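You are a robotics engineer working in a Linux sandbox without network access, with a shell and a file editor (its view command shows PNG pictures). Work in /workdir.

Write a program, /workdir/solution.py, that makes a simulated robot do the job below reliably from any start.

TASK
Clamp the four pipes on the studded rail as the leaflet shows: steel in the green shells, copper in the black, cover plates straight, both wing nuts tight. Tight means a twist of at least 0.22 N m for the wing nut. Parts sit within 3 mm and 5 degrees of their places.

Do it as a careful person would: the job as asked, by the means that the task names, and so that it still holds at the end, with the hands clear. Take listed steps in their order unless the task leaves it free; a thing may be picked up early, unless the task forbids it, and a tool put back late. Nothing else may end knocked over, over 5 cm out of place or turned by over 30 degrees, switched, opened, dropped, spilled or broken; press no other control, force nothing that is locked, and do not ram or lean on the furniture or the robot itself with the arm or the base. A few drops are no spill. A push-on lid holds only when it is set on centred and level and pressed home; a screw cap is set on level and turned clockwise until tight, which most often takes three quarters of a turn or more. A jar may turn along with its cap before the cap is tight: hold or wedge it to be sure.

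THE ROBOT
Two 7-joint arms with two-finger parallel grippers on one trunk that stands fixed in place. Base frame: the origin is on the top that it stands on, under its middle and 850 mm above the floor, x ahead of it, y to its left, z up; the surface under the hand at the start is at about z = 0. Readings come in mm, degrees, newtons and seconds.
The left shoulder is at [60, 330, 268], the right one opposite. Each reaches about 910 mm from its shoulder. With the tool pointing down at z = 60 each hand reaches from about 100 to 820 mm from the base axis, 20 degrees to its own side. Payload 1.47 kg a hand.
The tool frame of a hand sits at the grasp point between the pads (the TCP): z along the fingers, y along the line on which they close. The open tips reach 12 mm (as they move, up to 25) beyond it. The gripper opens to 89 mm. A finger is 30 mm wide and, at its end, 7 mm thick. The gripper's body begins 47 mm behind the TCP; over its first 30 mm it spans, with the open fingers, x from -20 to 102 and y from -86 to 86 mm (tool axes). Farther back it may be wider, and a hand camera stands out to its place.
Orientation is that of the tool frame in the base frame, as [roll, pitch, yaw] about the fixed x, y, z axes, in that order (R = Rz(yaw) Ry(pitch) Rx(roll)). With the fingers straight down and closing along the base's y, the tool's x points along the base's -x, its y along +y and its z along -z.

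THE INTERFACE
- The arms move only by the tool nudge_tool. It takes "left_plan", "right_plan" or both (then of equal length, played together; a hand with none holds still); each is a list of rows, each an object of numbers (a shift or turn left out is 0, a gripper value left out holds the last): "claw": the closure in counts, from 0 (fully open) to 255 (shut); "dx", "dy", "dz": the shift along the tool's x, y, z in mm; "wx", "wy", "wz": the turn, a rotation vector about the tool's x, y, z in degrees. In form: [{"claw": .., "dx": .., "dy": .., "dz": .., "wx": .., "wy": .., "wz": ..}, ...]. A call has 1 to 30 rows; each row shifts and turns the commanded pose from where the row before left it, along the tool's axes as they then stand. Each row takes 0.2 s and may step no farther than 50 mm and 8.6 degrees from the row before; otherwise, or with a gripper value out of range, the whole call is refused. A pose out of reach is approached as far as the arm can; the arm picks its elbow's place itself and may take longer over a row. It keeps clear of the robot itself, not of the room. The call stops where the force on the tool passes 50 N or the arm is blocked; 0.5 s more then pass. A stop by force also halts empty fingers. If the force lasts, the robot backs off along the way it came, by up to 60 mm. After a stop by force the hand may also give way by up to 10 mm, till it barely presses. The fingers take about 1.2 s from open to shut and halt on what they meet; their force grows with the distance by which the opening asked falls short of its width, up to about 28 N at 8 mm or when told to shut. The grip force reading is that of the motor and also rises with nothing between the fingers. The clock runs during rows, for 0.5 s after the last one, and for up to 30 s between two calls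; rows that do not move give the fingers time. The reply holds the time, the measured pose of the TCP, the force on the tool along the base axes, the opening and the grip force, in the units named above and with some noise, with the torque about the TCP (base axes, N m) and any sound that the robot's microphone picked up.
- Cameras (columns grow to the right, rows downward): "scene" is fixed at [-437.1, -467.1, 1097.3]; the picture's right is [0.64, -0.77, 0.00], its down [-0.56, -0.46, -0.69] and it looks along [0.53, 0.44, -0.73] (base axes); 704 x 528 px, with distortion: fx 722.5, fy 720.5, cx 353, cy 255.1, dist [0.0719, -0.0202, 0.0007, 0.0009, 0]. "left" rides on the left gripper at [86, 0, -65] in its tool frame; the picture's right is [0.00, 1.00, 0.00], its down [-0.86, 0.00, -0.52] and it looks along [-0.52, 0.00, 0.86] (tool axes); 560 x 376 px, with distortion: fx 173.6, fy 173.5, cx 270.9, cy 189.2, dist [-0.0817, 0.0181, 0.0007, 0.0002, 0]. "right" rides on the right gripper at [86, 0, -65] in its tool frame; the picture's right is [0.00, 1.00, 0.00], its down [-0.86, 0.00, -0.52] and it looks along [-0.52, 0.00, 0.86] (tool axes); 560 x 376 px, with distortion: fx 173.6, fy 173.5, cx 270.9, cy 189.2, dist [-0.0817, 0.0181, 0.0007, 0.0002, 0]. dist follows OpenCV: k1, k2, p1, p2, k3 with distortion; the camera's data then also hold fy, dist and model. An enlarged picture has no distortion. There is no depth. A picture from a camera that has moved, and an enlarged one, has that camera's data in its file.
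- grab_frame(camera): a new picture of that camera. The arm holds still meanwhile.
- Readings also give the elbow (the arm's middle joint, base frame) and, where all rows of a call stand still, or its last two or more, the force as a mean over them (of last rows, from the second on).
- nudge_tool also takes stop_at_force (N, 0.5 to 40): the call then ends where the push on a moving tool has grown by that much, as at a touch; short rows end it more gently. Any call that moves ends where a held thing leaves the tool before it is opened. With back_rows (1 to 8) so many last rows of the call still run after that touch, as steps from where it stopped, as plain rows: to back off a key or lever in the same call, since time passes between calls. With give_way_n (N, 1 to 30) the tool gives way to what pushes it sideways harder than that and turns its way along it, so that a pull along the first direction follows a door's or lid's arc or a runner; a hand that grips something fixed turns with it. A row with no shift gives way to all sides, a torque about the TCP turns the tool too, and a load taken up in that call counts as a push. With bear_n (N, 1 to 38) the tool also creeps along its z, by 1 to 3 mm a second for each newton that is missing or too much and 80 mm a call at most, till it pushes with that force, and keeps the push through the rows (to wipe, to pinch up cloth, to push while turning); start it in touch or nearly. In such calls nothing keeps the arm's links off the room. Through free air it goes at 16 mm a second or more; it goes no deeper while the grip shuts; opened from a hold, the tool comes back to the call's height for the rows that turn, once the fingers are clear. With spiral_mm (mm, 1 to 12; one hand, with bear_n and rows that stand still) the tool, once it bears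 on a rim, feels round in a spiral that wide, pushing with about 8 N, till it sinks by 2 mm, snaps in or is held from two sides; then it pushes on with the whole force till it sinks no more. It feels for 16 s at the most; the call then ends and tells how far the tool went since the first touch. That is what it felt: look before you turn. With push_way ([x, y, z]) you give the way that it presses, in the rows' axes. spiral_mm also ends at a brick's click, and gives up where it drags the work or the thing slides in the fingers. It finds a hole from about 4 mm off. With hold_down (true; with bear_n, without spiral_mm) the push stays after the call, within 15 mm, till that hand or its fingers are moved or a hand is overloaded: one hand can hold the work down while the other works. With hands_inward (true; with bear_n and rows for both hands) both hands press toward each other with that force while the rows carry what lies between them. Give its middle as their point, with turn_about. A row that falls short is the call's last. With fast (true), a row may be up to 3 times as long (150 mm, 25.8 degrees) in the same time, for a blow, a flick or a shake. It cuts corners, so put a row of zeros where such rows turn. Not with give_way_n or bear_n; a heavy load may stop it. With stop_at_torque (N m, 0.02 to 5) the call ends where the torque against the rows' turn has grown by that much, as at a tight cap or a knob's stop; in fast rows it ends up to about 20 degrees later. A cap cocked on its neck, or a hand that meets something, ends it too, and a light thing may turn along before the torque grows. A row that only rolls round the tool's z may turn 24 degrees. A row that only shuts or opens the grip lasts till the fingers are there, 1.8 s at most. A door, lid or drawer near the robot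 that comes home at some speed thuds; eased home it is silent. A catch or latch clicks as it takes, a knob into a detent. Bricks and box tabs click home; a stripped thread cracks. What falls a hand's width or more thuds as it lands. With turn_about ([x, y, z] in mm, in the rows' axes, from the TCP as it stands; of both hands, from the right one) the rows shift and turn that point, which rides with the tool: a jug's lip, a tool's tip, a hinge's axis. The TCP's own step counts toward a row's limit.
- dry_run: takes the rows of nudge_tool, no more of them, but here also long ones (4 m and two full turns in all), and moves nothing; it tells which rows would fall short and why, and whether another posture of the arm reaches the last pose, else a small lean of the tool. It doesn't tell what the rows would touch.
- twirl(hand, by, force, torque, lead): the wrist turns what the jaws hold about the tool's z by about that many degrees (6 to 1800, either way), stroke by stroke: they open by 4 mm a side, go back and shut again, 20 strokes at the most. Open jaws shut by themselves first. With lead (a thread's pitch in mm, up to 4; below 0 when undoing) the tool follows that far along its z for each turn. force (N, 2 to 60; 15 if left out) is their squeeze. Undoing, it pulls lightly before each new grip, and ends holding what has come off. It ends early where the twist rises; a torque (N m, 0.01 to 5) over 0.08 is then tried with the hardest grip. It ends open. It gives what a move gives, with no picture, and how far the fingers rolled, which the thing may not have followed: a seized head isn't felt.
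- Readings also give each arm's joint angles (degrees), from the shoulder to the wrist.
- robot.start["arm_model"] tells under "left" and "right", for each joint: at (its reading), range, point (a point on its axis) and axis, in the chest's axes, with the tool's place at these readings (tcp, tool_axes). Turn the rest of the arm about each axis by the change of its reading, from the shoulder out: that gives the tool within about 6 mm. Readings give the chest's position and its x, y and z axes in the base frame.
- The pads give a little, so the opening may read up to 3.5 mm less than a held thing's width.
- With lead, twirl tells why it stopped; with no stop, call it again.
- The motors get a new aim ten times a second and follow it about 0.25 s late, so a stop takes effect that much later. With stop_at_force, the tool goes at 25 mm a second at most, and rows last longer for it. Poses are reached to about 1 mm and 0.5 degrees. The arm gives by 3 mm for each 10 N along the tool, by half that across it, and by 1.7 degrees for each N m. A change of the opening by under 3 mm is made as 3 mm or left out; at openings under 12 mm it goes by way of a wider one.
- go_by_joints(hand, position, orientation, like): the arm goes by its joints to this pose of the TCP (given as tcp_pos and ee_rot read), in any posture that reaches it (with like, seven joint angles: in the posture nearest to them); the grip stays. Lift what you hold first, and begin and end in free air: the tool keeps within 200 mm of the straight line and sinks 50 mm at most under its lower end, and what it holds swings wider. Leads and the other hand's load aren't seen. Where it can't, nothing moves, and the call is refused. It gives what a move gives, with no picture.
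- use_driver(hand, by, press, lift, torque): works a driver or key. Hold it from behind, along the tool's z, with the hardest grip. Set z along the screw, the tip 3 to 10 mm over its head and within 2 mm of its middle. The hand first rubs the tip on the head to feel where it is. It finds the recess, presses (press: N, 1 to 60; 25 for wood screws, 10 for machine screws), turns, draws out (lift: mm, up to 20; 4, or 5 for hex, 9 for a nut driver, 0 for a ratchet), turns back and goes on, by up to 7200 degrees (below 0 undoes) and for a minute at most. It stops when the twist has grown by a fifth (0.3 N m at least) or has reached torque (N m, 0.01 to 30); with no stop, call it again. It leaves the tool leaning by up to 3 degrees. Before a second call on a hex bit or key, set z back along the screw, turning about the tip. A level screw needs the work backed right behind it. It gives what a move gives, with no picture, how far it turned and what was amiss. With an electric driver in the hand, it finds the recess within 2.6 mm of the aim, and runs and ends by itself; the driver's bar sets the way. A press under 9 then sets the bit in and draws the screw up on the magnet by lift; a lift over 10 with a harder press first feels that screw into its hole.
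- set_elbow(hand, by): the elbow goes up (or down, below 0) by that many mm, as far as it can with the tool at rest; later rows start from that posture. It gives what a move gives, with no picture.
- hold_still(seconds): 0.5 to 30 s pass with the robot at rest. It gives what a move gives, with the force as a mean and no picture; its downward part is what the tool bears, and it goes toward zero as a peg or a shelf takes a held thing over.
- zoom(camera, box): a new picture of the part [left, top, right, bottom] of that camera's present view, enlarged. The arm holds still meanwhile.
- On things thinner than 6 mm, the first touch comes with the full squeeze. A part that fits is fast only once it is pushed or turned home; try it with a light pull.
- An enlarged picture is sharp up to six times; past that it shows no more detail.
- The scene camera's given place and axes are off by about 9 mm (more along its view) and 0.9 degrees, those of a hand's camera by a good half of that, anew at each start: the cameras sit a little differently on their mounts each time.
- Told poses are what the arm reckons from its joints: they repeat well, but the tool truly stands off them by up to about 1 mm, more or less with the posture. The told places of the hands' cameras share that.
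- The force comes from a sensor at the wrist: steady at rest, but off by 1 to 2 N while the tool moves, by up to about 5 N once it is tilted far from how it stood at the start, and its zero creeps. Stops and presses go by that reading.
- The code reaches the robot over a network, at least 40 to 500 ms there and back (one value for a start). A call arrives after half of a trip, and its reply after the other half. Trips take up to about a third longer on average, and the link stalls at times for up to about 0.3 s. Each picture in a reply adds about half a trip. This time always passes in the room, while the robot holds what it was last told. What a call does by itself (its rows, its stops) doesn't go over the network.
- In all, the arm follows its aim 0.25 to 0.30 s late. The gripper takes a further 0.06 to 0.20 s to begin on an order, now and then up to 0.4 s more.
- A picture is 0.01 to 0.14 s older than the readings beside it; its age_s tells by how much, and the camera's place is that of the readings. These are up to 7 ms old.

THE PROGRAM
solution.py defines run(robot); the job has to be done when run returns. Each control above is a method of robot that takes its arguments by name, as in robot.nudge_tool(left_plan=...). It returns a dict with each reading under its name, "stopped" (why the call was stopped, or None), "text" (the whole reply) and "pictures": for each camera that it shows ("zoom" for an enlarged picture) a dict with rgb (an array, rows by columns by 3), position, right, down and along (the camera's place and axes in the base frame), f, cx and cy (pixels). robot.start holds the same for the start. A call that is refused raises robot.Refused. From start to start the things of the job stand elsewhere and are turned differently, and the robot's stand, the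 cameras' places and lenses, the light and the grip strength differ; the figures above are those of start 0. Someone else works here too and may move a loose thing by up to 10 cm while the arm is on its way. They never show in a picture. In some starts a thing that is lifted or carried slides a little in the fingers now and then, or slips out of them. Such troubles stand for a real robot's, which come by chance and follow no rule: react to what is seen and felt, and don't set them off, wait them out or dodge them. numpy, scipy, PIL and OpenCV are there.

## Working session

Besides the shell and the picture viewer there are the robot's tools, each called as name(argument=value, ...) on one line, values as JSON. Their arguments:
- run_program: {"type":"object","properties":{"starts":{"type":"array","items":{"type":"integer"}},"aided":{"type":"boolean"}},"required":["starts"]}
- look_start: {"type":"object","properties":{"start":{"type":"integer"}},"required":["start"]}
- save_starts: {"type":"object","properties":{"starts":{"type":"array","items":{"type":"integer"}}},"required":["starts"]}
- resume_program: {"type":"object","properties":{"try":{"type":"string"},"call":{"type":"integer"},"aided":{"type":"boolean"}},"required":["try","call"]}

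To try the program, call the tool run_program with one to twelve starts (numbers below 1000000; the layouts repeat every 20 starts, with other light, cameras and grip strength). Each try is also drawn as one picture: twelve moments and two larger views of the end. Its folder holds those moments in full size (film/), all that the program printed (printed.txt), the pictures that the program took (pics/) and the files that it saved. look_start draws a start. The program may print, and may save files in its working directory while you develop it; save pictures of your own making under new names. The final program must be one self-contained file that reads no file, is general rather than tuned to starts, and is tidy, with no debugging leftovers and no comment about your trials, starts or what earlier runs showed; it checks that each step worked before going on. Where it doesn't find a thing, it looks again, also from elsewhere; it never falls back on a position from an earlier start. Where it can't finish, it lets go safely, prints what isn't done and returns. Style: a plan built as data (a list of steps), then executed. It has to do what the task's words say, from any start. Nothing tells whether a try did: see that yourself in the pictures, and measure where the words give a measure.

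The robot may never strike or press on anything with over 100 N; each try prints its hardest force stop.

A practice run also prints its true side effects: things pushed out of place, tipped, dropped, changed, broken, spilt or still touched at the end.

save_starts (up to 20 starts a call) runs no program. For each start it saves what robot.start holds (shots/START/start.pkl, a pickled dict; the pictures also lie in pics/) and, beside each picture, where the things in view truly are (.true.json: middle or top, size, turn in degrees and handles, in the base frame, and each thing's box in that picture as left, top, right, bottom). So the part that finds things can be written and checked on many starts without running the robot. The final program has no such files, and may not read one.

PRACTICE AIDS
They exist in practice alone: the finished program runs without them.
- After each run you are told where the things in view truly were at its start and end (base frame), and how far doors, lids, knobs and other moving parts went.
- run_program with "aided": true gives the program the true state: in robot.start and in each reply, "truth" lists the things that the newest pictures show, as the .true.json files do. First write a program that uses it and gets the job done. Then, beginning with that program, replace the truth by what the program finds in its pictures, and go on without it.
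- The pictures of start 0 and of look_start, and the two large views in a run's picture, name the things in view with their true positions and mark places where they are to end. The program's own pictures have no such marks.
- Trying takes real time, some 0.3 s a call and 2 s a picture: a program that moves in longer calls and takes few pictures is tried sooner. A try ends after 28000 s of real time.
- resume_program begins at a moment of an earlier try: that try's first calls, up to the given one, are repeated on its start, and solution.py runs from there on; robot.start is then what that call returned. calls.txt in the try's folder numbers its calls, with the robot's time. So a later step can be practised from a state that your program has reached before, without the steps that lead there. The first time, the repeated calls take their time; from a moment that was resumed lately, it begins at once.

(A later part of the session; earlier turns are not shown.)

```bash
cd /workdir && ls runs/048_start201 | head -5; awk '/LAID/{f=1} f' runs/048_start201/log.txt | cut -c1-220 | head -120
```

```text
calls.txt
film
film.png
log.txt
moves.txt
## 234 call 118 LAID steel pipe -1 276 4
  identify ['v047_examine-l-steel'] [ 57. 245.  33.] -> [ 52.7 242.7  32.5] yaw 0.0 up [0. 0. 1.] q 0.00 err [ -2.3 -58.2   0.5] (yaw 0.0 tilt 0)
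  identify ['v049_examine-l-steel'] [  4. 268.  30.] -> [  5.1 271.6  37.3] yaw 177.7 up [-0.03  0.    1.  ] q 0.39 err [ 3.1 -1.4 -1.7] (yaw -3.0 tilt 12)
 rake 123 steel pipe [  5.1 271.6  37.3] left by [-60.   2.  -0.] tool z [-0.13 -0.35 -0.93] y [-0.99  0.12  0.09] end [124.2 264.9  47.6] [-0.13 -0.35 -0.93] 
  identify ['v050_remeasure-l-steel'] [  5. 272.  37.] -> [  5.9 269.4  39. ] yaw 176.5 up [-0.03  0.    1.  ] q 0.59 err [ 3.9 -3.6 -0. ] (yaw -3.0 tilt 12)
  identify ['v051_remeasure-l-steel'] [-52. 271.  38.] -> [-34.2 277.6  33.2] yaw 175.3 up [-0.12  0.    0.99] q 0.19 err [-36.3   4.7  -5.8] (yaw -3.0 tilt 12)
## 266 call 134 far steel pipe: the steel pipe is not where it was
  identify ['v053_examine-l-steel'] [ 57. 245.  33.] -> [ 45.8 239.4  37.3] yaw 4.9 up [-0.05  0.    1.  ] q 0.00 err [ 43.8 -33.6  -1.7] (yaw -3.0 tilt 12)
  identify ['v055_examine-l-steel'] [  3. 277.  30.] -> [  1.4 278.   37.6] yaw 177.0 up [-0.03  0.    1.  ] q 0.23 err [-0.6  5.1 -1.4] (yaw -3.0 tilt 12)
 rake 139 steel pipe [  1.4 278.   37.6] left by [-60.   3.  -0.] tool z [-0.14 -0.43 -0.89] y [-0.98  0.22  0.05] end [117.4 254.7  49.7] [-0.14 -0.43 -0.89] 
  identify ['v056_remeasure-l-steel'] [  1. 278.  38.] -> [  4.7 273.   40.2] yaw 175.7 up [0. 0. 1.] q 0.58 err [2.7 0.  1.2] (yaw -3.0 tilt 12)
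## 282 call 142 far steel pipe: the steel pipe needs another push
 rake 142 steel pipe [  4.7 273.   40.2] left by [-60.   5.   0.] tool z [ 0.13  0.24 -0.96] y [ 0.99 -0.12  0.1 ] end [124.6 274.9  49. ] [ 0.13  0.24 -0.96] 
  identify ['v057_remeasure-l-steel'] [  5. 273.  40.] -> [  3.2 276.5  41.7] yaw 175.3 up [0.01 0.   1.  ] q 0.40 err [1.2 3.5 2.7] (yaw -3.0 tilt 12)
## 296 call 147 far steel pipe: the steel pipe needs another push
 rake 148 steel pipe [  3.2 276.5  41.7] left by [-60.   5.   0.] tool z [ 0.1  -0.08 -0.99] y [ 0.31  0.95 -0.05] end [130.9 258.3  47.9] [ 0.1  -0.08 -0.99] 
  identify ['v058_remeasure-l-steel'] [  3. 276.  42.] -> [  2.2 275.3  39.2] yaw 175.2 up [0.14 0.   0.99] q 0.20 err [0.2 2.3 0.2] (yaw -3.0 tilt 12)
  identify ['v059_remeasure-l-steel'] [-55. 281.  38.] -> [-36.2 280.8  48.4] yaw 176.0 up [ 0.07 -0.    1.  ] q 0.00 err [-38.3   7.9   9.4] (yaw -3.0 tilt 12)
## 320 call 158 far steel pipe: the steel pipe is not where it was
  identify ['v061_examine-l-steel'] [ 57. 245.  33.] -> [ 65.3 248.8  34.8] yaw -0.6 up [-0.03  0.    1.  ] q 0.00 err [ 10.3 -52.1   2.8] (yaw 0.0 tilt 0)
  identify ['v063_examine-l-steel'] [  3. 276.  30.] -> [  2.4 274.   37.6] yaw 174.2 up [-0.03 -0.    1.  ] q 0.38 err [ 0.4  1.  -1.4] (yaw -3.0 tilt 12)
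 rake 164 steel pipe [  2.4 274.   37.6] left by [-60.   6.  -0.] tool z [-0.47 -0.36 -0.81] y [ 0.88 -0.17 -0.44] end [118.6 251.4  53.3] [-0.47 -0.36 -0.81] 
  identify ['v064_remeasure-l-steel'] [  2. 274.  38.] -> [ 33.4 293.5  53.6] yaw 176.5 up [0.01 0.   1.  ] q 0.17 err [-21.6  -7.4  21.6] (yaw 0.0 tilt 0)
## 342 call 167 far steel pipe: the steel pipe is not where it was
  identify ['v066_examine-l-steel'] [ 57. 245.  33.] -> [ 54.5 245.1  34.9] yaw 1.9 up [0.03 0.   1.  ] q 0.00 err [ -0.5 -55.8   2.9] (yaw 0.0 tilt 0)
  identify ['v068_examine-l-steel'] [ 21. 273.  30.] -> [  5.5 273.   38.3] yaw 174.2 up [-0.03 -0.    1.  ] q 0.42 err [ 3.5  0.1 -0.7] (yaw -3.0 tilt 12)
 rake 172 steel pipe [  5.5 273.   38.3] left by [-60.   6.  -0.] tool z [-0.13 -0.71 -0.69] y [-0.16 -0.67  0.73] end [131.  248.4  47.6] [-0.13 -0.71 -0.69] 
  identify ['v069_remeasure-l-steel'] [  6. 273.  38.] -> [ 39.9 280.4  47.7] yaw 176.2 up [0.02 0.   1.  ] q 0.13 err [-15.1 -20.6  15.7] (yaw 0.0 tilt 0)
## 357 call 174 far steel pipe: the steel pipe is not where it was
  identify ['v071_examine-l-steel'] [ 57. 245.  33.] -> [ 47.3 245.6  32.5] yaw 0.0 up [0. 0. 1.] q 0.00 err [ 45.3 -27.3  -6.5] (yaw -3.0 tilt 12)
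  identify ['v073_examine-l-steel'] [  1. 278.  30.] -> [ -0.2 276.8  38.5] yaw 176.2 up [-0.03  0.    1.  ] q 0.35 err [-2.2  3.8 -0.5] (yaw -3.0 tilt 12)
 rake 179 steel pipe [ -0.2 276.8  38.5] left by [-60.   4.  -0.] tool z [ 0.06 -0.57 -0.82] y [-0.02  0.82 -0.57] end [128.2 265.3  47. ] [ 0.06 -0.57 -0.82] 
  identify ['v074_remeasure-l-steel'] [ -0. 277.  39.] -> [ -3.2 274.1  40.3] yaw 177.0 up [-0.01  0.    1.  ] q 0.22 err [-5.2  1.1  1.3] (yaw -3.0 tilt 12)
## 376 call 181 far steel pipe: the steel pipe needs another push
 rake 181 steel pipe [ -3.2 274.1  40.3] left by [-60.   3.  -0.] tool z [ 0.02 -0.83 -0.56] y [-0.2  -0.55  0.81] end [124.4 260.6  52.5] [ 0.02 -0.83 -0.56] 
  identify ['v075_remeasure-l-steel'] [ -3. 274.  40.] -> [ 15.1 275.3  38.1] yaw 178.2 up [-0.02  0.    1.  ] q 0.10 err [13.1  2.3 -0.9] (yaw -3.0 tilt 12)
## 385 call 183 far steel pipe: the steel pipe is not where it was
  identify ['v077_examine-l-steel'] [ 57. 245.  33.] -> [ 72.4 249.5  34.8] yaw -4.5 up [-0.03 -0.    1.  ] q 0.00 err [ 17.4 -51.5   2.8] (yaw 0.0 tilt 0)
  identify ['v079_examine-l-steel'] [  2. 273.  30.] -> [  5.3 272.6  38.2] yaw 175.3 up [-0.03  0.    1.  ] q 0.25 err [ 3.3 -0.4 -0.8] (yaw -3.0 tilt 12)
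 rake 188 steel pipe [  5.3 272.6  38.2] left by [-60.   5.  -0.] tool z [-0.79 -0.24 -0.56] y [ 0.59 -0.57 -0.58] end [117.  258.8  56.9] [-0.79 -0.24 -0.56] 
  identify ['v080_remeasure-l-steel'] [  5. 273.  38.] -> [ 30.7 271.4  41.5] yaw 173.3 up [0. 0. 1.] q 0.05 err [28.7 -1.5  2.5] (yaw -3.0 tilt 12)
## 401 call 190 far steel pipe: the steel pipe is not where it was
  identify ['v082_examine-l-steel'] [ 57. 245.  33.] -> [ 59.7 245.9  32.5] yaw 0.7 up [0. 0. 1.] q 0.00 err [  4.7 -55.1   0.5] (yaw 0.0 tilt 0)
  identify ['v084_examine-l-steel'] [  1. 274.  30.] -> [ -2.1 273.9  35.6] yaw 176.5 up [-0.03 -0.    1.  ] q 0.58 err [-4.2  1.  -3.4] (yaw -3.0 tilt 12)
 rake 195 steel pipe [ -2.1 273.9  35.6] left by [-60.   4.  -0.] tool z [-0.16 -0.27 -0.95] y [ 0.96  0.17 -0.21] end [117.8 256.6  44.7] [-0.16 -0.27 -0.95] 
  identify ['v085_remeasure-l-steel'] [ -2. 274.  36.] -> [  4.5 274.5  36.2] yaw 177.8 up [-0.03  0.    1.  ] q 0.36 err [ 2.5  1.6 -2.8] (yaw -3.0 tilt 12)
## 416 call 197 far steel pipe: the steel pipe needs another push
 rake 197 steel pipe [  4.5 274.5  36.2] left by [-60.   2.  -0.] tool z [ 0.19 -0.4  -0.9 ] y [-0.14 -0.92  0.38] end [133.5 267.7  46.3] [ 0.19 -0.4  -0.9 ] 
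  identify ['v086_remeasure-l-steel'] [  5. 275.  36.] -> [  8.7 277.   39. ] yaw 176.8 up [0.04 0.   1.  ] q 0.49 err [6.7 4.1 0. ] (yaw -3.0 tilt 12)
## 424 call 199 far steel pipe: the steel pipe needs another push
 rake 199 steel pipe [  8.7 277.   39. ] left by [-75.   4.   0.] tool z [ 0.03 -0.03 -1.  ] y [ 0.97 -0.25  0.03] end [126.9 263.4  43.8] [ 0.03 -0.03 -1.  ] 
  identify ['v087_remeasure-l-steel'] [  9. 277.  39.] -> [  5.8 284.1  47.4] yaw 175.8 up [0.07 0.   1.  ] q 0.56 err [ 3.8 11.2  8.4] (yaw -3.0 tilt 12)
## 433 call 202 far steel pipe: the steel pipe needs another push
 rake 202 steel pipe [  5.8 284.1  47.4] left by [60. -4. -0.] tool z [ 0.76 -0.5  -0.41] y [ 0.38 -0.18  0.91] end [-107.5  280.9   59.1] [ 0.76 -0.5  -0.41] 
  identify ['v088_remeasure-l-steel'] [  6. 284.  47.] -> [  4.5 280.8  50.5] yaw -178.7 up [0. 0. 1.] q 0.24 err [ 2.5  7.9 11.5] (yaw -3.0 tilt 12)
## 448 call 206 far steel pipe: the steel pipe needs another push
 rake 206 steel pipe [  4.5 280.8  50.5] left by [-30.  -1.   0.] tool z [-0.02 -0.05 -1.  ] y [ 1.   -0.05 -0.02] end [123.8 295.9  55.5] [-0.02 -0.05 -1.  ] 
  identify ['v089_remeasure-l-steel'] [  4. 281.  50.] -> [  5.7 269.   38.8] yaw -178.3 up [-0.02  0.    1.  ] q 0.39 err [ 3.7 -3.9 -0.2] (yaw -3.0 tilt 12)
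## 457 call 209 far steel pipe: the steel pipe needs another push
 rake 209 steel pipe [  5.7 269.   38.8] left by [-105.   -3.   -0.] tool z [-0.11 -0.41 -0.9 ] y [ 0.99  0.02 -0.13] end [124.  266.5  50.2] [-0.11 -0.41 -0.9 ] 
  identify ['v090_remeasure-l-steel'] [  6. 269.  39.] -> [  5.4 268.6  37.4] yaw -178.8 up [ 0. -0.  1.] q 0.36 err [ 3.3 -4.3 -1.6] (yaw -3.0 tilt 12)
    move 215 {'stop_at_force': 6} [-82.4  -1.    1.2] turn 0 gap 0 F [-0.4  1.2  2.2] T [-0.04  0.    0.  ] 5.6s stopped in row 23 (left hand): the force on the tool changed by as muc
  identify ['v091_remeasure-l-steel'] [-73. 267.  38.] -> [-104.1  262.4   29.1] yaw 180.0 up [-0.15 -0.    0.99] q 0.05 err [-107.1  -10.5   -9.9] (yaw -4.0 tilt 11)
## 482 call 219 far steel pipe: the steel pipe is not where it was
  identify ['v093_examine-l-steel'] [ 57. 245.  33.] -> [ 68.6 240.7  32.5] yaw -1.8 up [0. 0. 1.] q 0.00 err [ 13.6 -60.3   0.5] (yaw 0.0 tilt 0)
  identify ['v095_examine-l-steel'] [  2. 270.  30.] -> [  0.9 267.7  34.6] yaw 175.7 up [-0.03 -0.    1.  ] q 0.35 err [-2.1 -5.2 -4.4] (yaw -4.0 tilt 11)
 rake 224 steel pipe [  0.9 267.7  34.6] left by [30. -2.  0.] tool z [ 0.01 -0.6  -0.8 ] y [ 0.36 -0.74  0.56] end [-121.3  268.6   45.8] [ 0.01 -0.6  -0.8 ] 
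  identify ['v096_remeasure-l-steel'] [  1. 268.  35.] -> [  2.1 269.9  42.1] yaw 176.8 up [0.06 0.   1.  ] q 0.35 err [-0.9 -3.   3.1] (yaw -4.0 tilt 11)
## 499 call 227 far steel pipe: the steel pipe needs another push
 rake 227 steel pipe [  2.1 269.9  42.1] left by [105.  -6.  -0.] tool z [-0.94 -0.2  -0.29] y [-0.02  0.86 -0.51] end [-110.4  269.1   57.1] [ 0.35 -0.47 -0.81] PIPE
 take 227 copper pipe [ 58.  353.4  29. ] left stage w 18.0 o 34 at [30.   0.  -7.8] lean 0 -> 0 goal [ 58.  353.4  29. ] tip 0
  identify ['v097_remeasure-l-copper'] [ 58. 353.  29.] -> [ 55.8 354.1  29. ] yaw -0.3 up [0. 0. 1.] q 0.71 err [0.7 0.1 0. ] (yaw 0.0 tilt 0)
  gap 17.6 force [0.3 0.  0.9] [ 0.5  0.  -0.3  0.   0.1  0. ]
  in hand 97 [0. 0. 0.] [0. 0. 0.] gap 17.6 err [ 0.7  0.  -0. ] (yaw 0.0 tilt 0)
  in hand 97 [0. 0. 0.] [0. 0. 0.] gap 17.6 err [-1.   0.1 10.4] (yaw 0.0 tilt 23)
  release at [ 52.7 354.2  27.8] [1.5 0.  2.2]
  identify ['v098_remeasure-l-copper'] [ 56. 354.  29.] -> [ 55.3 353.2  29. ] yaw -0.3 up [0. 0. 1.] q 0.68 err [ 1.3 -0.7  0. ] (yaw 0.0 tilt 0)
  raked to [102.3 263.7  41.4]
  identify ['v100_examine-l-steel'] [ 57. 245.  33.] -> [ 56.5 233.   38.2] yaw 6.2 up [-0.07  0.    1.  ] q 0.00 err [ 52.4 -40.   -0.8] (yaw -3.0 tilt 11)
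  identify ['v102_examine-l-steel'] [  1. 275.  30.] -> [ 11.  277.   44.5] yaw 175.2 up [0.03 0.   1.  ] q 0.35 err [7.  4.1 5.5] (yaw -3.0 tilt 11)
 rake 251 steel pipe [ 11.  277.   44.5] left by [-75.   6.   0.] tool z [ 0.06 -0.01 -1.  ] y [-0.17  0.99 -0.03] end [140.3 272.5  49.7] [ 0.06 -0.01 -1.  ] 
  identify ['v103_remeasure-l-steel'] [ 11. 277.  45.] -> [  4.3 277.2  38.7] yaw 174.7 up [0.13 0.   0.99] q 0.24 err [ 0.2  4.3 -0.3] (yaw -3.0 tilt 11)
## 589 call 257 far steel pipe: the steel pipe needs another push
 rake 258 steel pipe [ 57.5 300.4  32.5] left by [45. -0.  0.] tool z [ 0.36 -0.05 -0.93] y [ 0.82 -0.47  0.34] end [-56.3 318.7  40.9] [ 0.36 -0.05 -0.93] 
  identify ['v104_remeasure-l-steel'] [ 57. 300.  32.] -> [ 53.1 307.4  42.2] yaw -1.0 up [-0.  0.  1.] q 0.64 err [-1.9  6.4 10.2] (yaw 0.0 tilt 0)
## 624 call 262 far steel pipe: the steel pipe needs another push
 take 262 steel pipe [ 53.1 307.4  42.2] left FINAL w 25.0 o 33 at [-1.   0.  -3.7] lean 15 -> 15 goal [ 24.   -0.2 134.1] tip 0
  identify ['v105_remeasure-l-steel'] [ 53. 307.  42.] -> [ 56.3 301.3  41.5] yaw -0.8 up [-0.12  0.    0.99] q 1.01 err [1.3 0.4 9.5] (yaw 0.0 tilt 0)
## 634 call 267 far steel pipe: the steel pipe needs another grip
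## 634 call 267 Stopped every attempt failed
```

View /workdir/runs/048_start201/film.png

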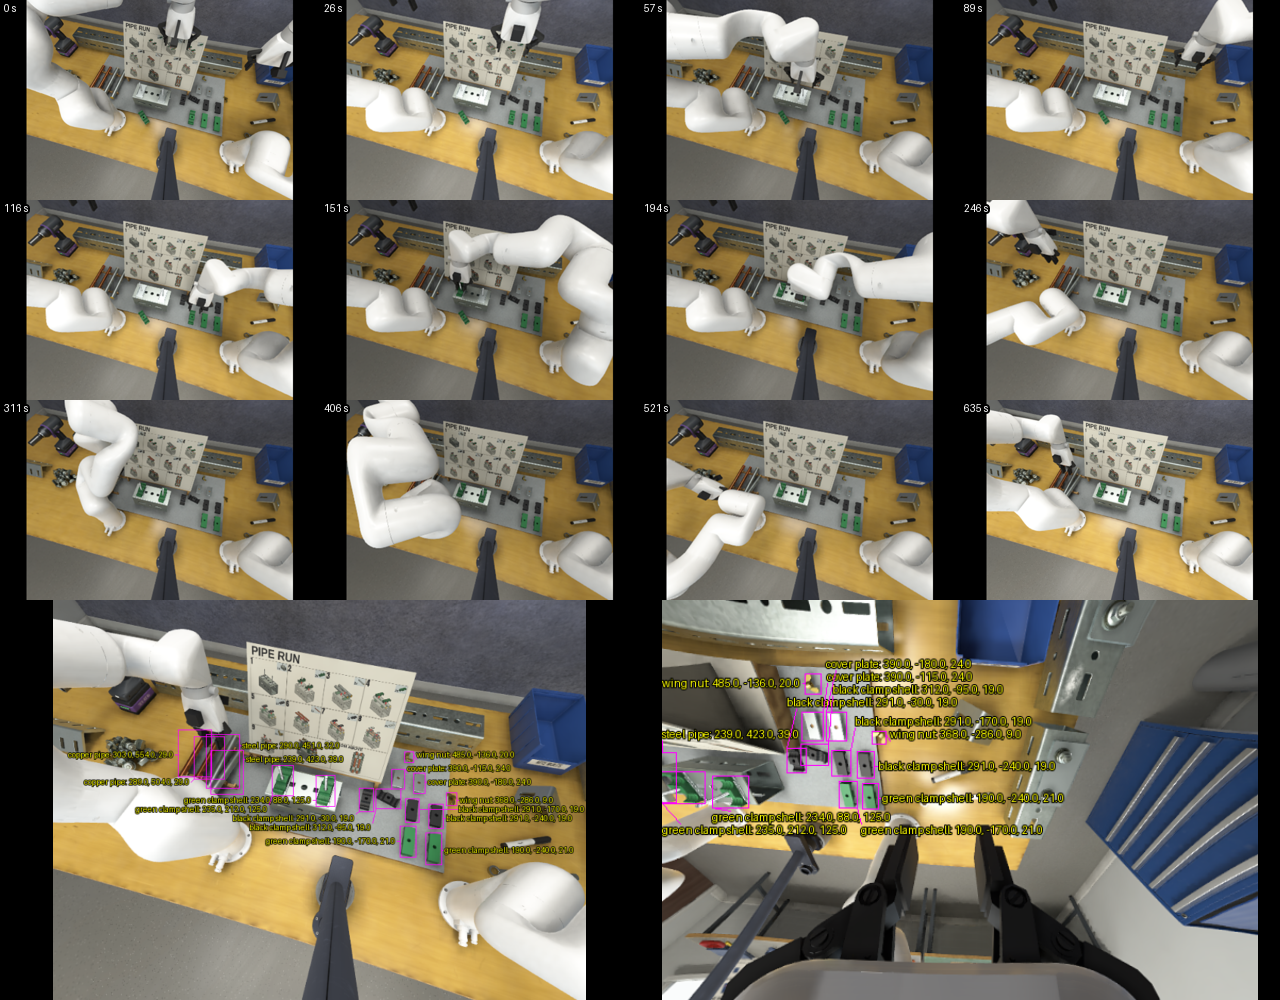

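```bash
cd /workdir && cat dev/final.py; python3 dev/final.py runs/040_* runs/041_* 2>&1 | tail -40; ls runs/042_start209 runs/042_start209/pics | head -20; cat runs/042_start209/printed.txt
```

```text
import sys,glob,pickle,numpy as np
for run in sorted(sum((glob.glob(f'/workdir/runs/{p}') for p in sys.argv[1:]),[])):
    first={};last={};greens=None
    for f in sorted(glob.glob(run+'/v*.pkl')):
        t=pickle.load(open(f,'rb'))['truth']
        if not t: continue
        t=t['things'] if isinstance(t,dict) else t
        g=[u['centre'] for u in t if u['name'].startswith('green') and 124<=u['centre'][2]<=126]
        if len(g)==2: greens=np.mean(g,0)
        if greens is None: continue
        for u in t:
            c=np.array(u['centre'])
            if 'pipe' in u['name'] and (c[2] in (133,134,135,165,166,167)) and abs(c[0]-greens[0])<30:
                k=(u['name'][0],c[0]>greens[0]); first.setdefault(k,c[1]-greens[1]); last[k]=c[1]-greens[1]
    print(run[-12:],' '.join('%s %+.1f>%+.1f'%(k[0],first[k],last[k]) for k in first), '  <<<' if last and max(map(abs,last.values()))>=2 else '')
runs/042_start209:
calls.txt
film
film.png
pics
printed.txt
solution.py

runs/042_start209/pics:
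000_left.json
000_left.png
000_right.json
000_right.png
000_scene.json
000_scene.png
004_zoom.json
004_zoom.png
007_zoom.json
007_zoom.png
009_zoom.json
Done: board, rail and parts found
Done: green shell, grooves up, on the left stud
Done: green shell, grooves up, on the right stud
Done: far steel pipe
Done: near steel pipe
Done: green shell, grooves down, on the left stud
Done: green shell, grooves down, on the right stud
Done: black shell, grooves up, on the left stud
Done: black shell, grooves up, on the right stud
Done: parts drawn out of tight places
Done: far copper pipe
Done: near copper pipe
Done: black shell, grooves down, on the left stud
Done: black shell, grooves down, on the right stud
Done: cover plate on the left stud
Done: cover plate on the right stud
Done: wing nut tight on the left stud
Done: wing nut tight on the right stud
```

```bash
cd /workdir && cat dev/load.py dev/off.py dev/t_pipes.py dev/sub.py; du -sh runs; df -h . | tail -1
```

```text
import sys,glob,pickle,time,json,os
os.environ['OMP_NUM_THREADS']=os.environ['OPENBLAS_NUM_THREADS']='1'
sys.path.insert(0,'/workdir/dev')
for f in sorted(glob.glob('/workdir/src/*.py')): exec(compile(open(f).read(),f,'exec'))
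np.set_printoptions(precision=2,suppress=True,linewidth=170); cv2.setNumThreads(1)
exec(open('/workdir/dev/truth.py').read())
import lay
BYNAME={k.name:k for k in KINDS.values()}
class FakeCell(Cell):
    def __init__(s,d):
        s.rail,s.board,s.hands,s.d=d['rail'],d.get('board',d['rail']),[],d
        s.parts=[Part(BYNAME[n],P,pl) for n,P,pl in d['parts']]
    def robot_solids(s): return s.d.get('robot',[])
class FakeHand: pass
def loadview(f):
    d=pickle.load(open(f,'rb')); h=FakeHand(); h.side,h.camera,h.pose,h.gap,h.cell=d['side'],d['camera'],d['tool'],d['gap'],FakeCell(d)
    h.load,h.load_pose=(Part(BYNAME[d['load'][0]],np.eye(4)),d['load'][1]) if d.get('load') else (None,None)
    v=View(dict(rgb=cv2.imdecode(np.frombuffer(d['png'],np.uint8),1),f=d['f'],cx=d['cx'],cy=d['cy']),h); v.d=d; v.cell=h.cell; v.x=d['extra']; v.name=f.split('/')[-1][:-4]; v.file=f
    return v
def views(run,pat): return [loadview(f) for f in sorted(glob.glob(run+'/v*'+pat+'*.pkl'))]
def truths(run):
    k=int(run.rstrip('/').split('start')[-1])%20; ts=lay.things(k); rail=truth_rail(ts); return rail,[truth_part(t,rail) for t in ts]
def montage(ims,cols,scale=1,f='/workdir/v/a.png',names=None):
    ims=[cv2.resize(np.ascontiguousarray(i),None,fx=scale,fy=scale,interpolation=cv2.INTER_AREA) for i in ims]
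    h=max(i.shape[0] for i in ims); w=max(i.shape[1] for i in ims); rows=(len(ims)+cols-1)//cols
    m=np.zeros((h*rows,w*cols,3),np.uint8)
    for k,i in enumerate(ims):
        if i.ndim==2: i=np.dstack([i]*3)
        i=np.ascontiguousarray(i.astype(np.uint8))
        if names: cv2.putText(i,names[k],(3,11),0,.4,(255,0,0),1)
        m[k//cols*h:k//cols*h+i.shape[0],k%cols*w:k%cols*w+i.shape[1]]=i
    cv2.imwrite(f,m[...,::-1])
def overlay(v,items,k=1,colour=(255,0,255),im=None):
    im=cv2.resize(v.rgb,None,fx=k,fy=k,interpolation=cv2.INTER_CUBIC) if im is None else im
    for it in items:
        o=it if isinstance(it,Outline) else Outline(v,it[0],inverse(v.camera)@it[1],v.fingers())
        for p,r in zip(o.pixels,o.rim):
            p=(p+.5)*k-.5
            if 0<=p[0]<im.shape[1]-1 and 0<=p[1]<im.shape[0]-1: cv2.circle(im,(int(round(p[0])),int(round(p[1]))),1,colour if r else (0,255,255),-1)
    return im
exec(open('/workdir/dev/load.py').read()); exec(open('/workdir/dev/fake.py').read()); LOG={}
_h=open('/workdir/dev/hook.py').read(); exec(_h[_h.index('def restore_state'):])
exec(open('/workdir/dev/load.py').read())
def things(v):
    t=v.d['truth']; return t['things'] if isinstance(t,dict) else t or []
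def err(v,kind,P):
    return min((apply(inverse(P),t['centre']) for t in things(v) if t['name']==kind.name),key=lambda e:abs(e[0])/5+abs(e[1]),default=np.full(3,999))
for run in sys.argv[2:]:
    if sys.argv[1]=='survey':
        for f in sorted(glob.glob(run+'/v*survey*.pkl'))[:int(os.environ.get('N',8))]:
            v=loadview(f); out=[]
            for kind in(STEEL,COPPER):
                keep=v.cell.parts; v.cell.parts=[p for p in keep if p.kind is not kind or p.placed]
                t0=time.time(); c=list(itertools.islice(likely_pipes(v.cell,v,kind,0.35),3)); dt=time.time()-t0
                for P in c:
                    fit=identify(v.cell,[v],kind,P[:3,3],20,P); e=err(v,kind,fit.pose)
                    out.append('q%.2f%s'%(fit.quality,'(%.0f,%.0f,%.0f)'%tuple(e) if abs(e[1])<12 and abs(e[0])<120 else ''))
                out.append('|'); v.cell.parts=keep
            print(run[-12:],v.name,(v.x['spot']-v.cell.board[:3,3]).round()[:2],*out,'%.1fs'%dt)
    else:
        for f in sorted(glob.glob(run+'/v*remeasure*steel.pkl')+glob.glob(run+'/v*remeasure*copper.pkl')):
            v=loadview(f); p=v.cell.parts[v.x['part']]
            if p.pose[2,3]>SEAT: continue
            fit=identify(v.cell,[v],p.kind,p.pose[:3,3],v.x['radius'],p.pose,p)
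            print(run[-12:],v.name,'q%.2f'%fit.quality,err(v,p.kind,fit.pose).round(1),'tilt %.1f'%np.degrees(fit.pose[2,0]),'z %.1f'%fit.pose[2,3])
def sub(f,a,b):
    import glob
    f=glob.glob('/workdir/src/'+f+'*')[0] if '/' not in f else f
    s=open(f).read(); assert s.count(a)==1,(f,a,s.count(a)); open(f,'w').write(s.replace(a,b))
6.1G	runs
/dev/vda        252G  7.6G   74G  10% /
```

```bash
cd /workdir && ls runs | cut -c1-3 | uniq -c | tail -20; python3 dev/final.py '03[5-9]_*' '04[01]_*' 2>&1 | tail -70; cat runs/042_start209/calls.txt | head -5; ls runs/042_start209/pics | wc -l;  cat runs/042_start209/pics/004_zoom.json
```

```text
      6 028
      8 029
      1 030
      1 031
      8 032
      6 033
      2 034
      4 035
      2 036
      8 037
      8 038
      1 039
     12 040
     12 041
     12 042
      1 044
      1 045
      1 046
      1 047
      4 048
/035_start13  
/035_start16  
/035_start19  
s/035_start9  
/036_start16  
/036_start36  
037_start128 s -1.0>-0.5 s +1.0>+0.5 c -1.0>-0.5 c +0.0>-0.5 
037_start129 s +0.0>-0.5 s +0.0>+0.5 c +0.0>-0.5 c +0.0>+0.5 
037_start130 s -1.0>+0.0 s +0.0>+0.0 c +0.0>+0.0 c -1.0>+0.0 
037_start131 s +4.5>-0.5 s +0.5>-0.5 c +0.0>-0.5 c -1.0>-0.5 
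037_start132 s +1.0>-0.5 s -1.0>-0.5 c -1.0>-0.5 c -1.0>-0.5 
037_start133 s +0.0>+0.5 s -1.0>-1.5 c +0.0>+0.5 c +0.0>+0.5 
037_start134 s +0.0>+0.0 s +1.0>+1.0 c +0.0>+0.0 c -1.0>+0.0 
037_start135 s -1.0>+0.0 s +0.0>+0.0 c -1.0>-1.0 c -1.0>-1.0 
038_start136 s +0.0>+0.0 s +0.0>+0.0 c +0.0>+0.0 c +0.0>+0.0 
038_start137 s -1.0>-1.0 s -1.0>-1.0 c -1.0>-1.0 c -1.0>-1.0 
038_start138 s +0.0>-0.5 s +1.0>+1.5 c +1.0>+0.5 c +0.0>+0.5 
038_start139 s -6.0>+1.0 s +0.0>-1.0 c +0.0>+0.0 c -2.0>-2.0   <<<
038_start140 s +0.0>+1.0 s +0.0>+0.0 c -2.0>+1.0 c +0.0>+0.0 
038_start143 s +0.0>-0.5 s +0.0>-0.5 c -1.0>-1.5 c -1.0>-0.5 
038_start144 s +0.0>-0.5 s +1.0>+0.5 c +0.0>-0.5 c +0.0>-0.5 
038_start145 s -3.0>-0.5 s -4.0>-1.5 c +0.0>-0.5 c -1.0>-0.5 
039_start136 s +0.0>+0.0 s +1.0>+1.0 
040_start141 s -1.0>-1.0 s +1.0>+1.0 c -1.0>-1.0 c +1.0>+1.0 
040_start142 s +0.0>+0.0 s +0.0>+0.0 c +0.0>+0.0 
040_start146 s +0.0>+0.0 s +0.0>+0.0 c +0.0>+0.0 c +0.0>+0.0 
040_start147 s +1.0>+1.5 s +0.0>+0.5 c +0.0>-0.5 c +0.0>-0.5 
040_start149 s -1.0>-1.0 s -1.0>-1.0 c -1.0>+0.0 c +0.0>+0.0 
040_start150 s -1.0>-1.0 s -1.0>-1.0 c +0.0>+0.0 c -1.0>+0.0 
040_start151 s -1.0>-1.0 s +0.5>+2.0 c -1.0>-1.0 c -1.0>+0.0   <<<
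040_start152 s +0.0>+0.0 s +0.0>+1.0 c +0.0>+0.0 c -0.5>+0.0 
040_start153 s -3.0>-1.0 s -3.0>-2.0 c -3.0>-2.0 c -3.0>-3.0   <<<
040_start154 s +0.0>+0.0 s +0.0>+0.0 c +0.0>+0.0 c +0.0>+0.0 
040_start156 s +0.0>-1.0 s +0.0>+0.0 c +0.0>+0.0 c -1.0>-1.0 
040_start159 s +0.0>-0.5 s +0.0>-0.5 c +0.0>-0.5 c +0.0>-0.5 
041_start162 s +0.0>-0.5 s -1.0>-1.5 c +0.0>-0.5 c +0.0>-0.5 
041_start163 s +0.0>+0.0 s +1.5>+1.0 c +0.5>+0.0 c +0.5>+0.0 
041_start164 s -1.0>+0.0 s +0.0>+1.0 c -1.0>+1.0 c -1.0>+0.0 
041_start165 s +0.0>-0.5 s +0.0>+0.5 c -1.0>-0.5 c -1.0>-0.5 
041_start166 s -1.0>-1.0 s -1.0>+0.0 c +0.0>+0.0 c +0.0>+0.0 
041_start169 s -2.0>+0.5 s -1.0>-0.5 c -1.0>+0.5 c -1.0>-1.5 
041_start172 s +0.0>+1.0 s -1.0>-1.0 c +2.0>+1.0 c +1.0>+0.0 
041_start173 s -1.0>-1.0 s +0.0>+0.0 c -1.0>-1.0 c -1.0>+0.0 
041_start174 s +1.0>+0.0 s +1.0>+0.0 c +1.0>+1.0 c +1.0>+1.0 
041_start176 s +0.0>-0.5 s +0.0>+0.5 c +1.0>+0.5 c -1.0>-0.5 
041_start178 s +0.0>-0.5 s -1.0>-1.5 c +0.0>-0.5 c -1.0>-1.5 
041_start196 s +0.0>+0.0 s +0.0>+0.0 c -0.5>-1.0 c -1.5>-1.0 
1 0.8 s nudge_tool
2 1.7 s nudge_tool
3 3.3 s nudge_tool
4 3.4 s zoom
5 5.1 s nudge_tool
206
{"position": [254.7, -380.2, 464.2], "right": [-0.0003, 1.0, -0.0013], "down": [0.8556, 0.0009, 0.5177], "along": [0.5177, -0.001, -0.8556], "f": 486.7, "cx": 279.7, "cy": 3.6, "age_s": 0.034}
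```

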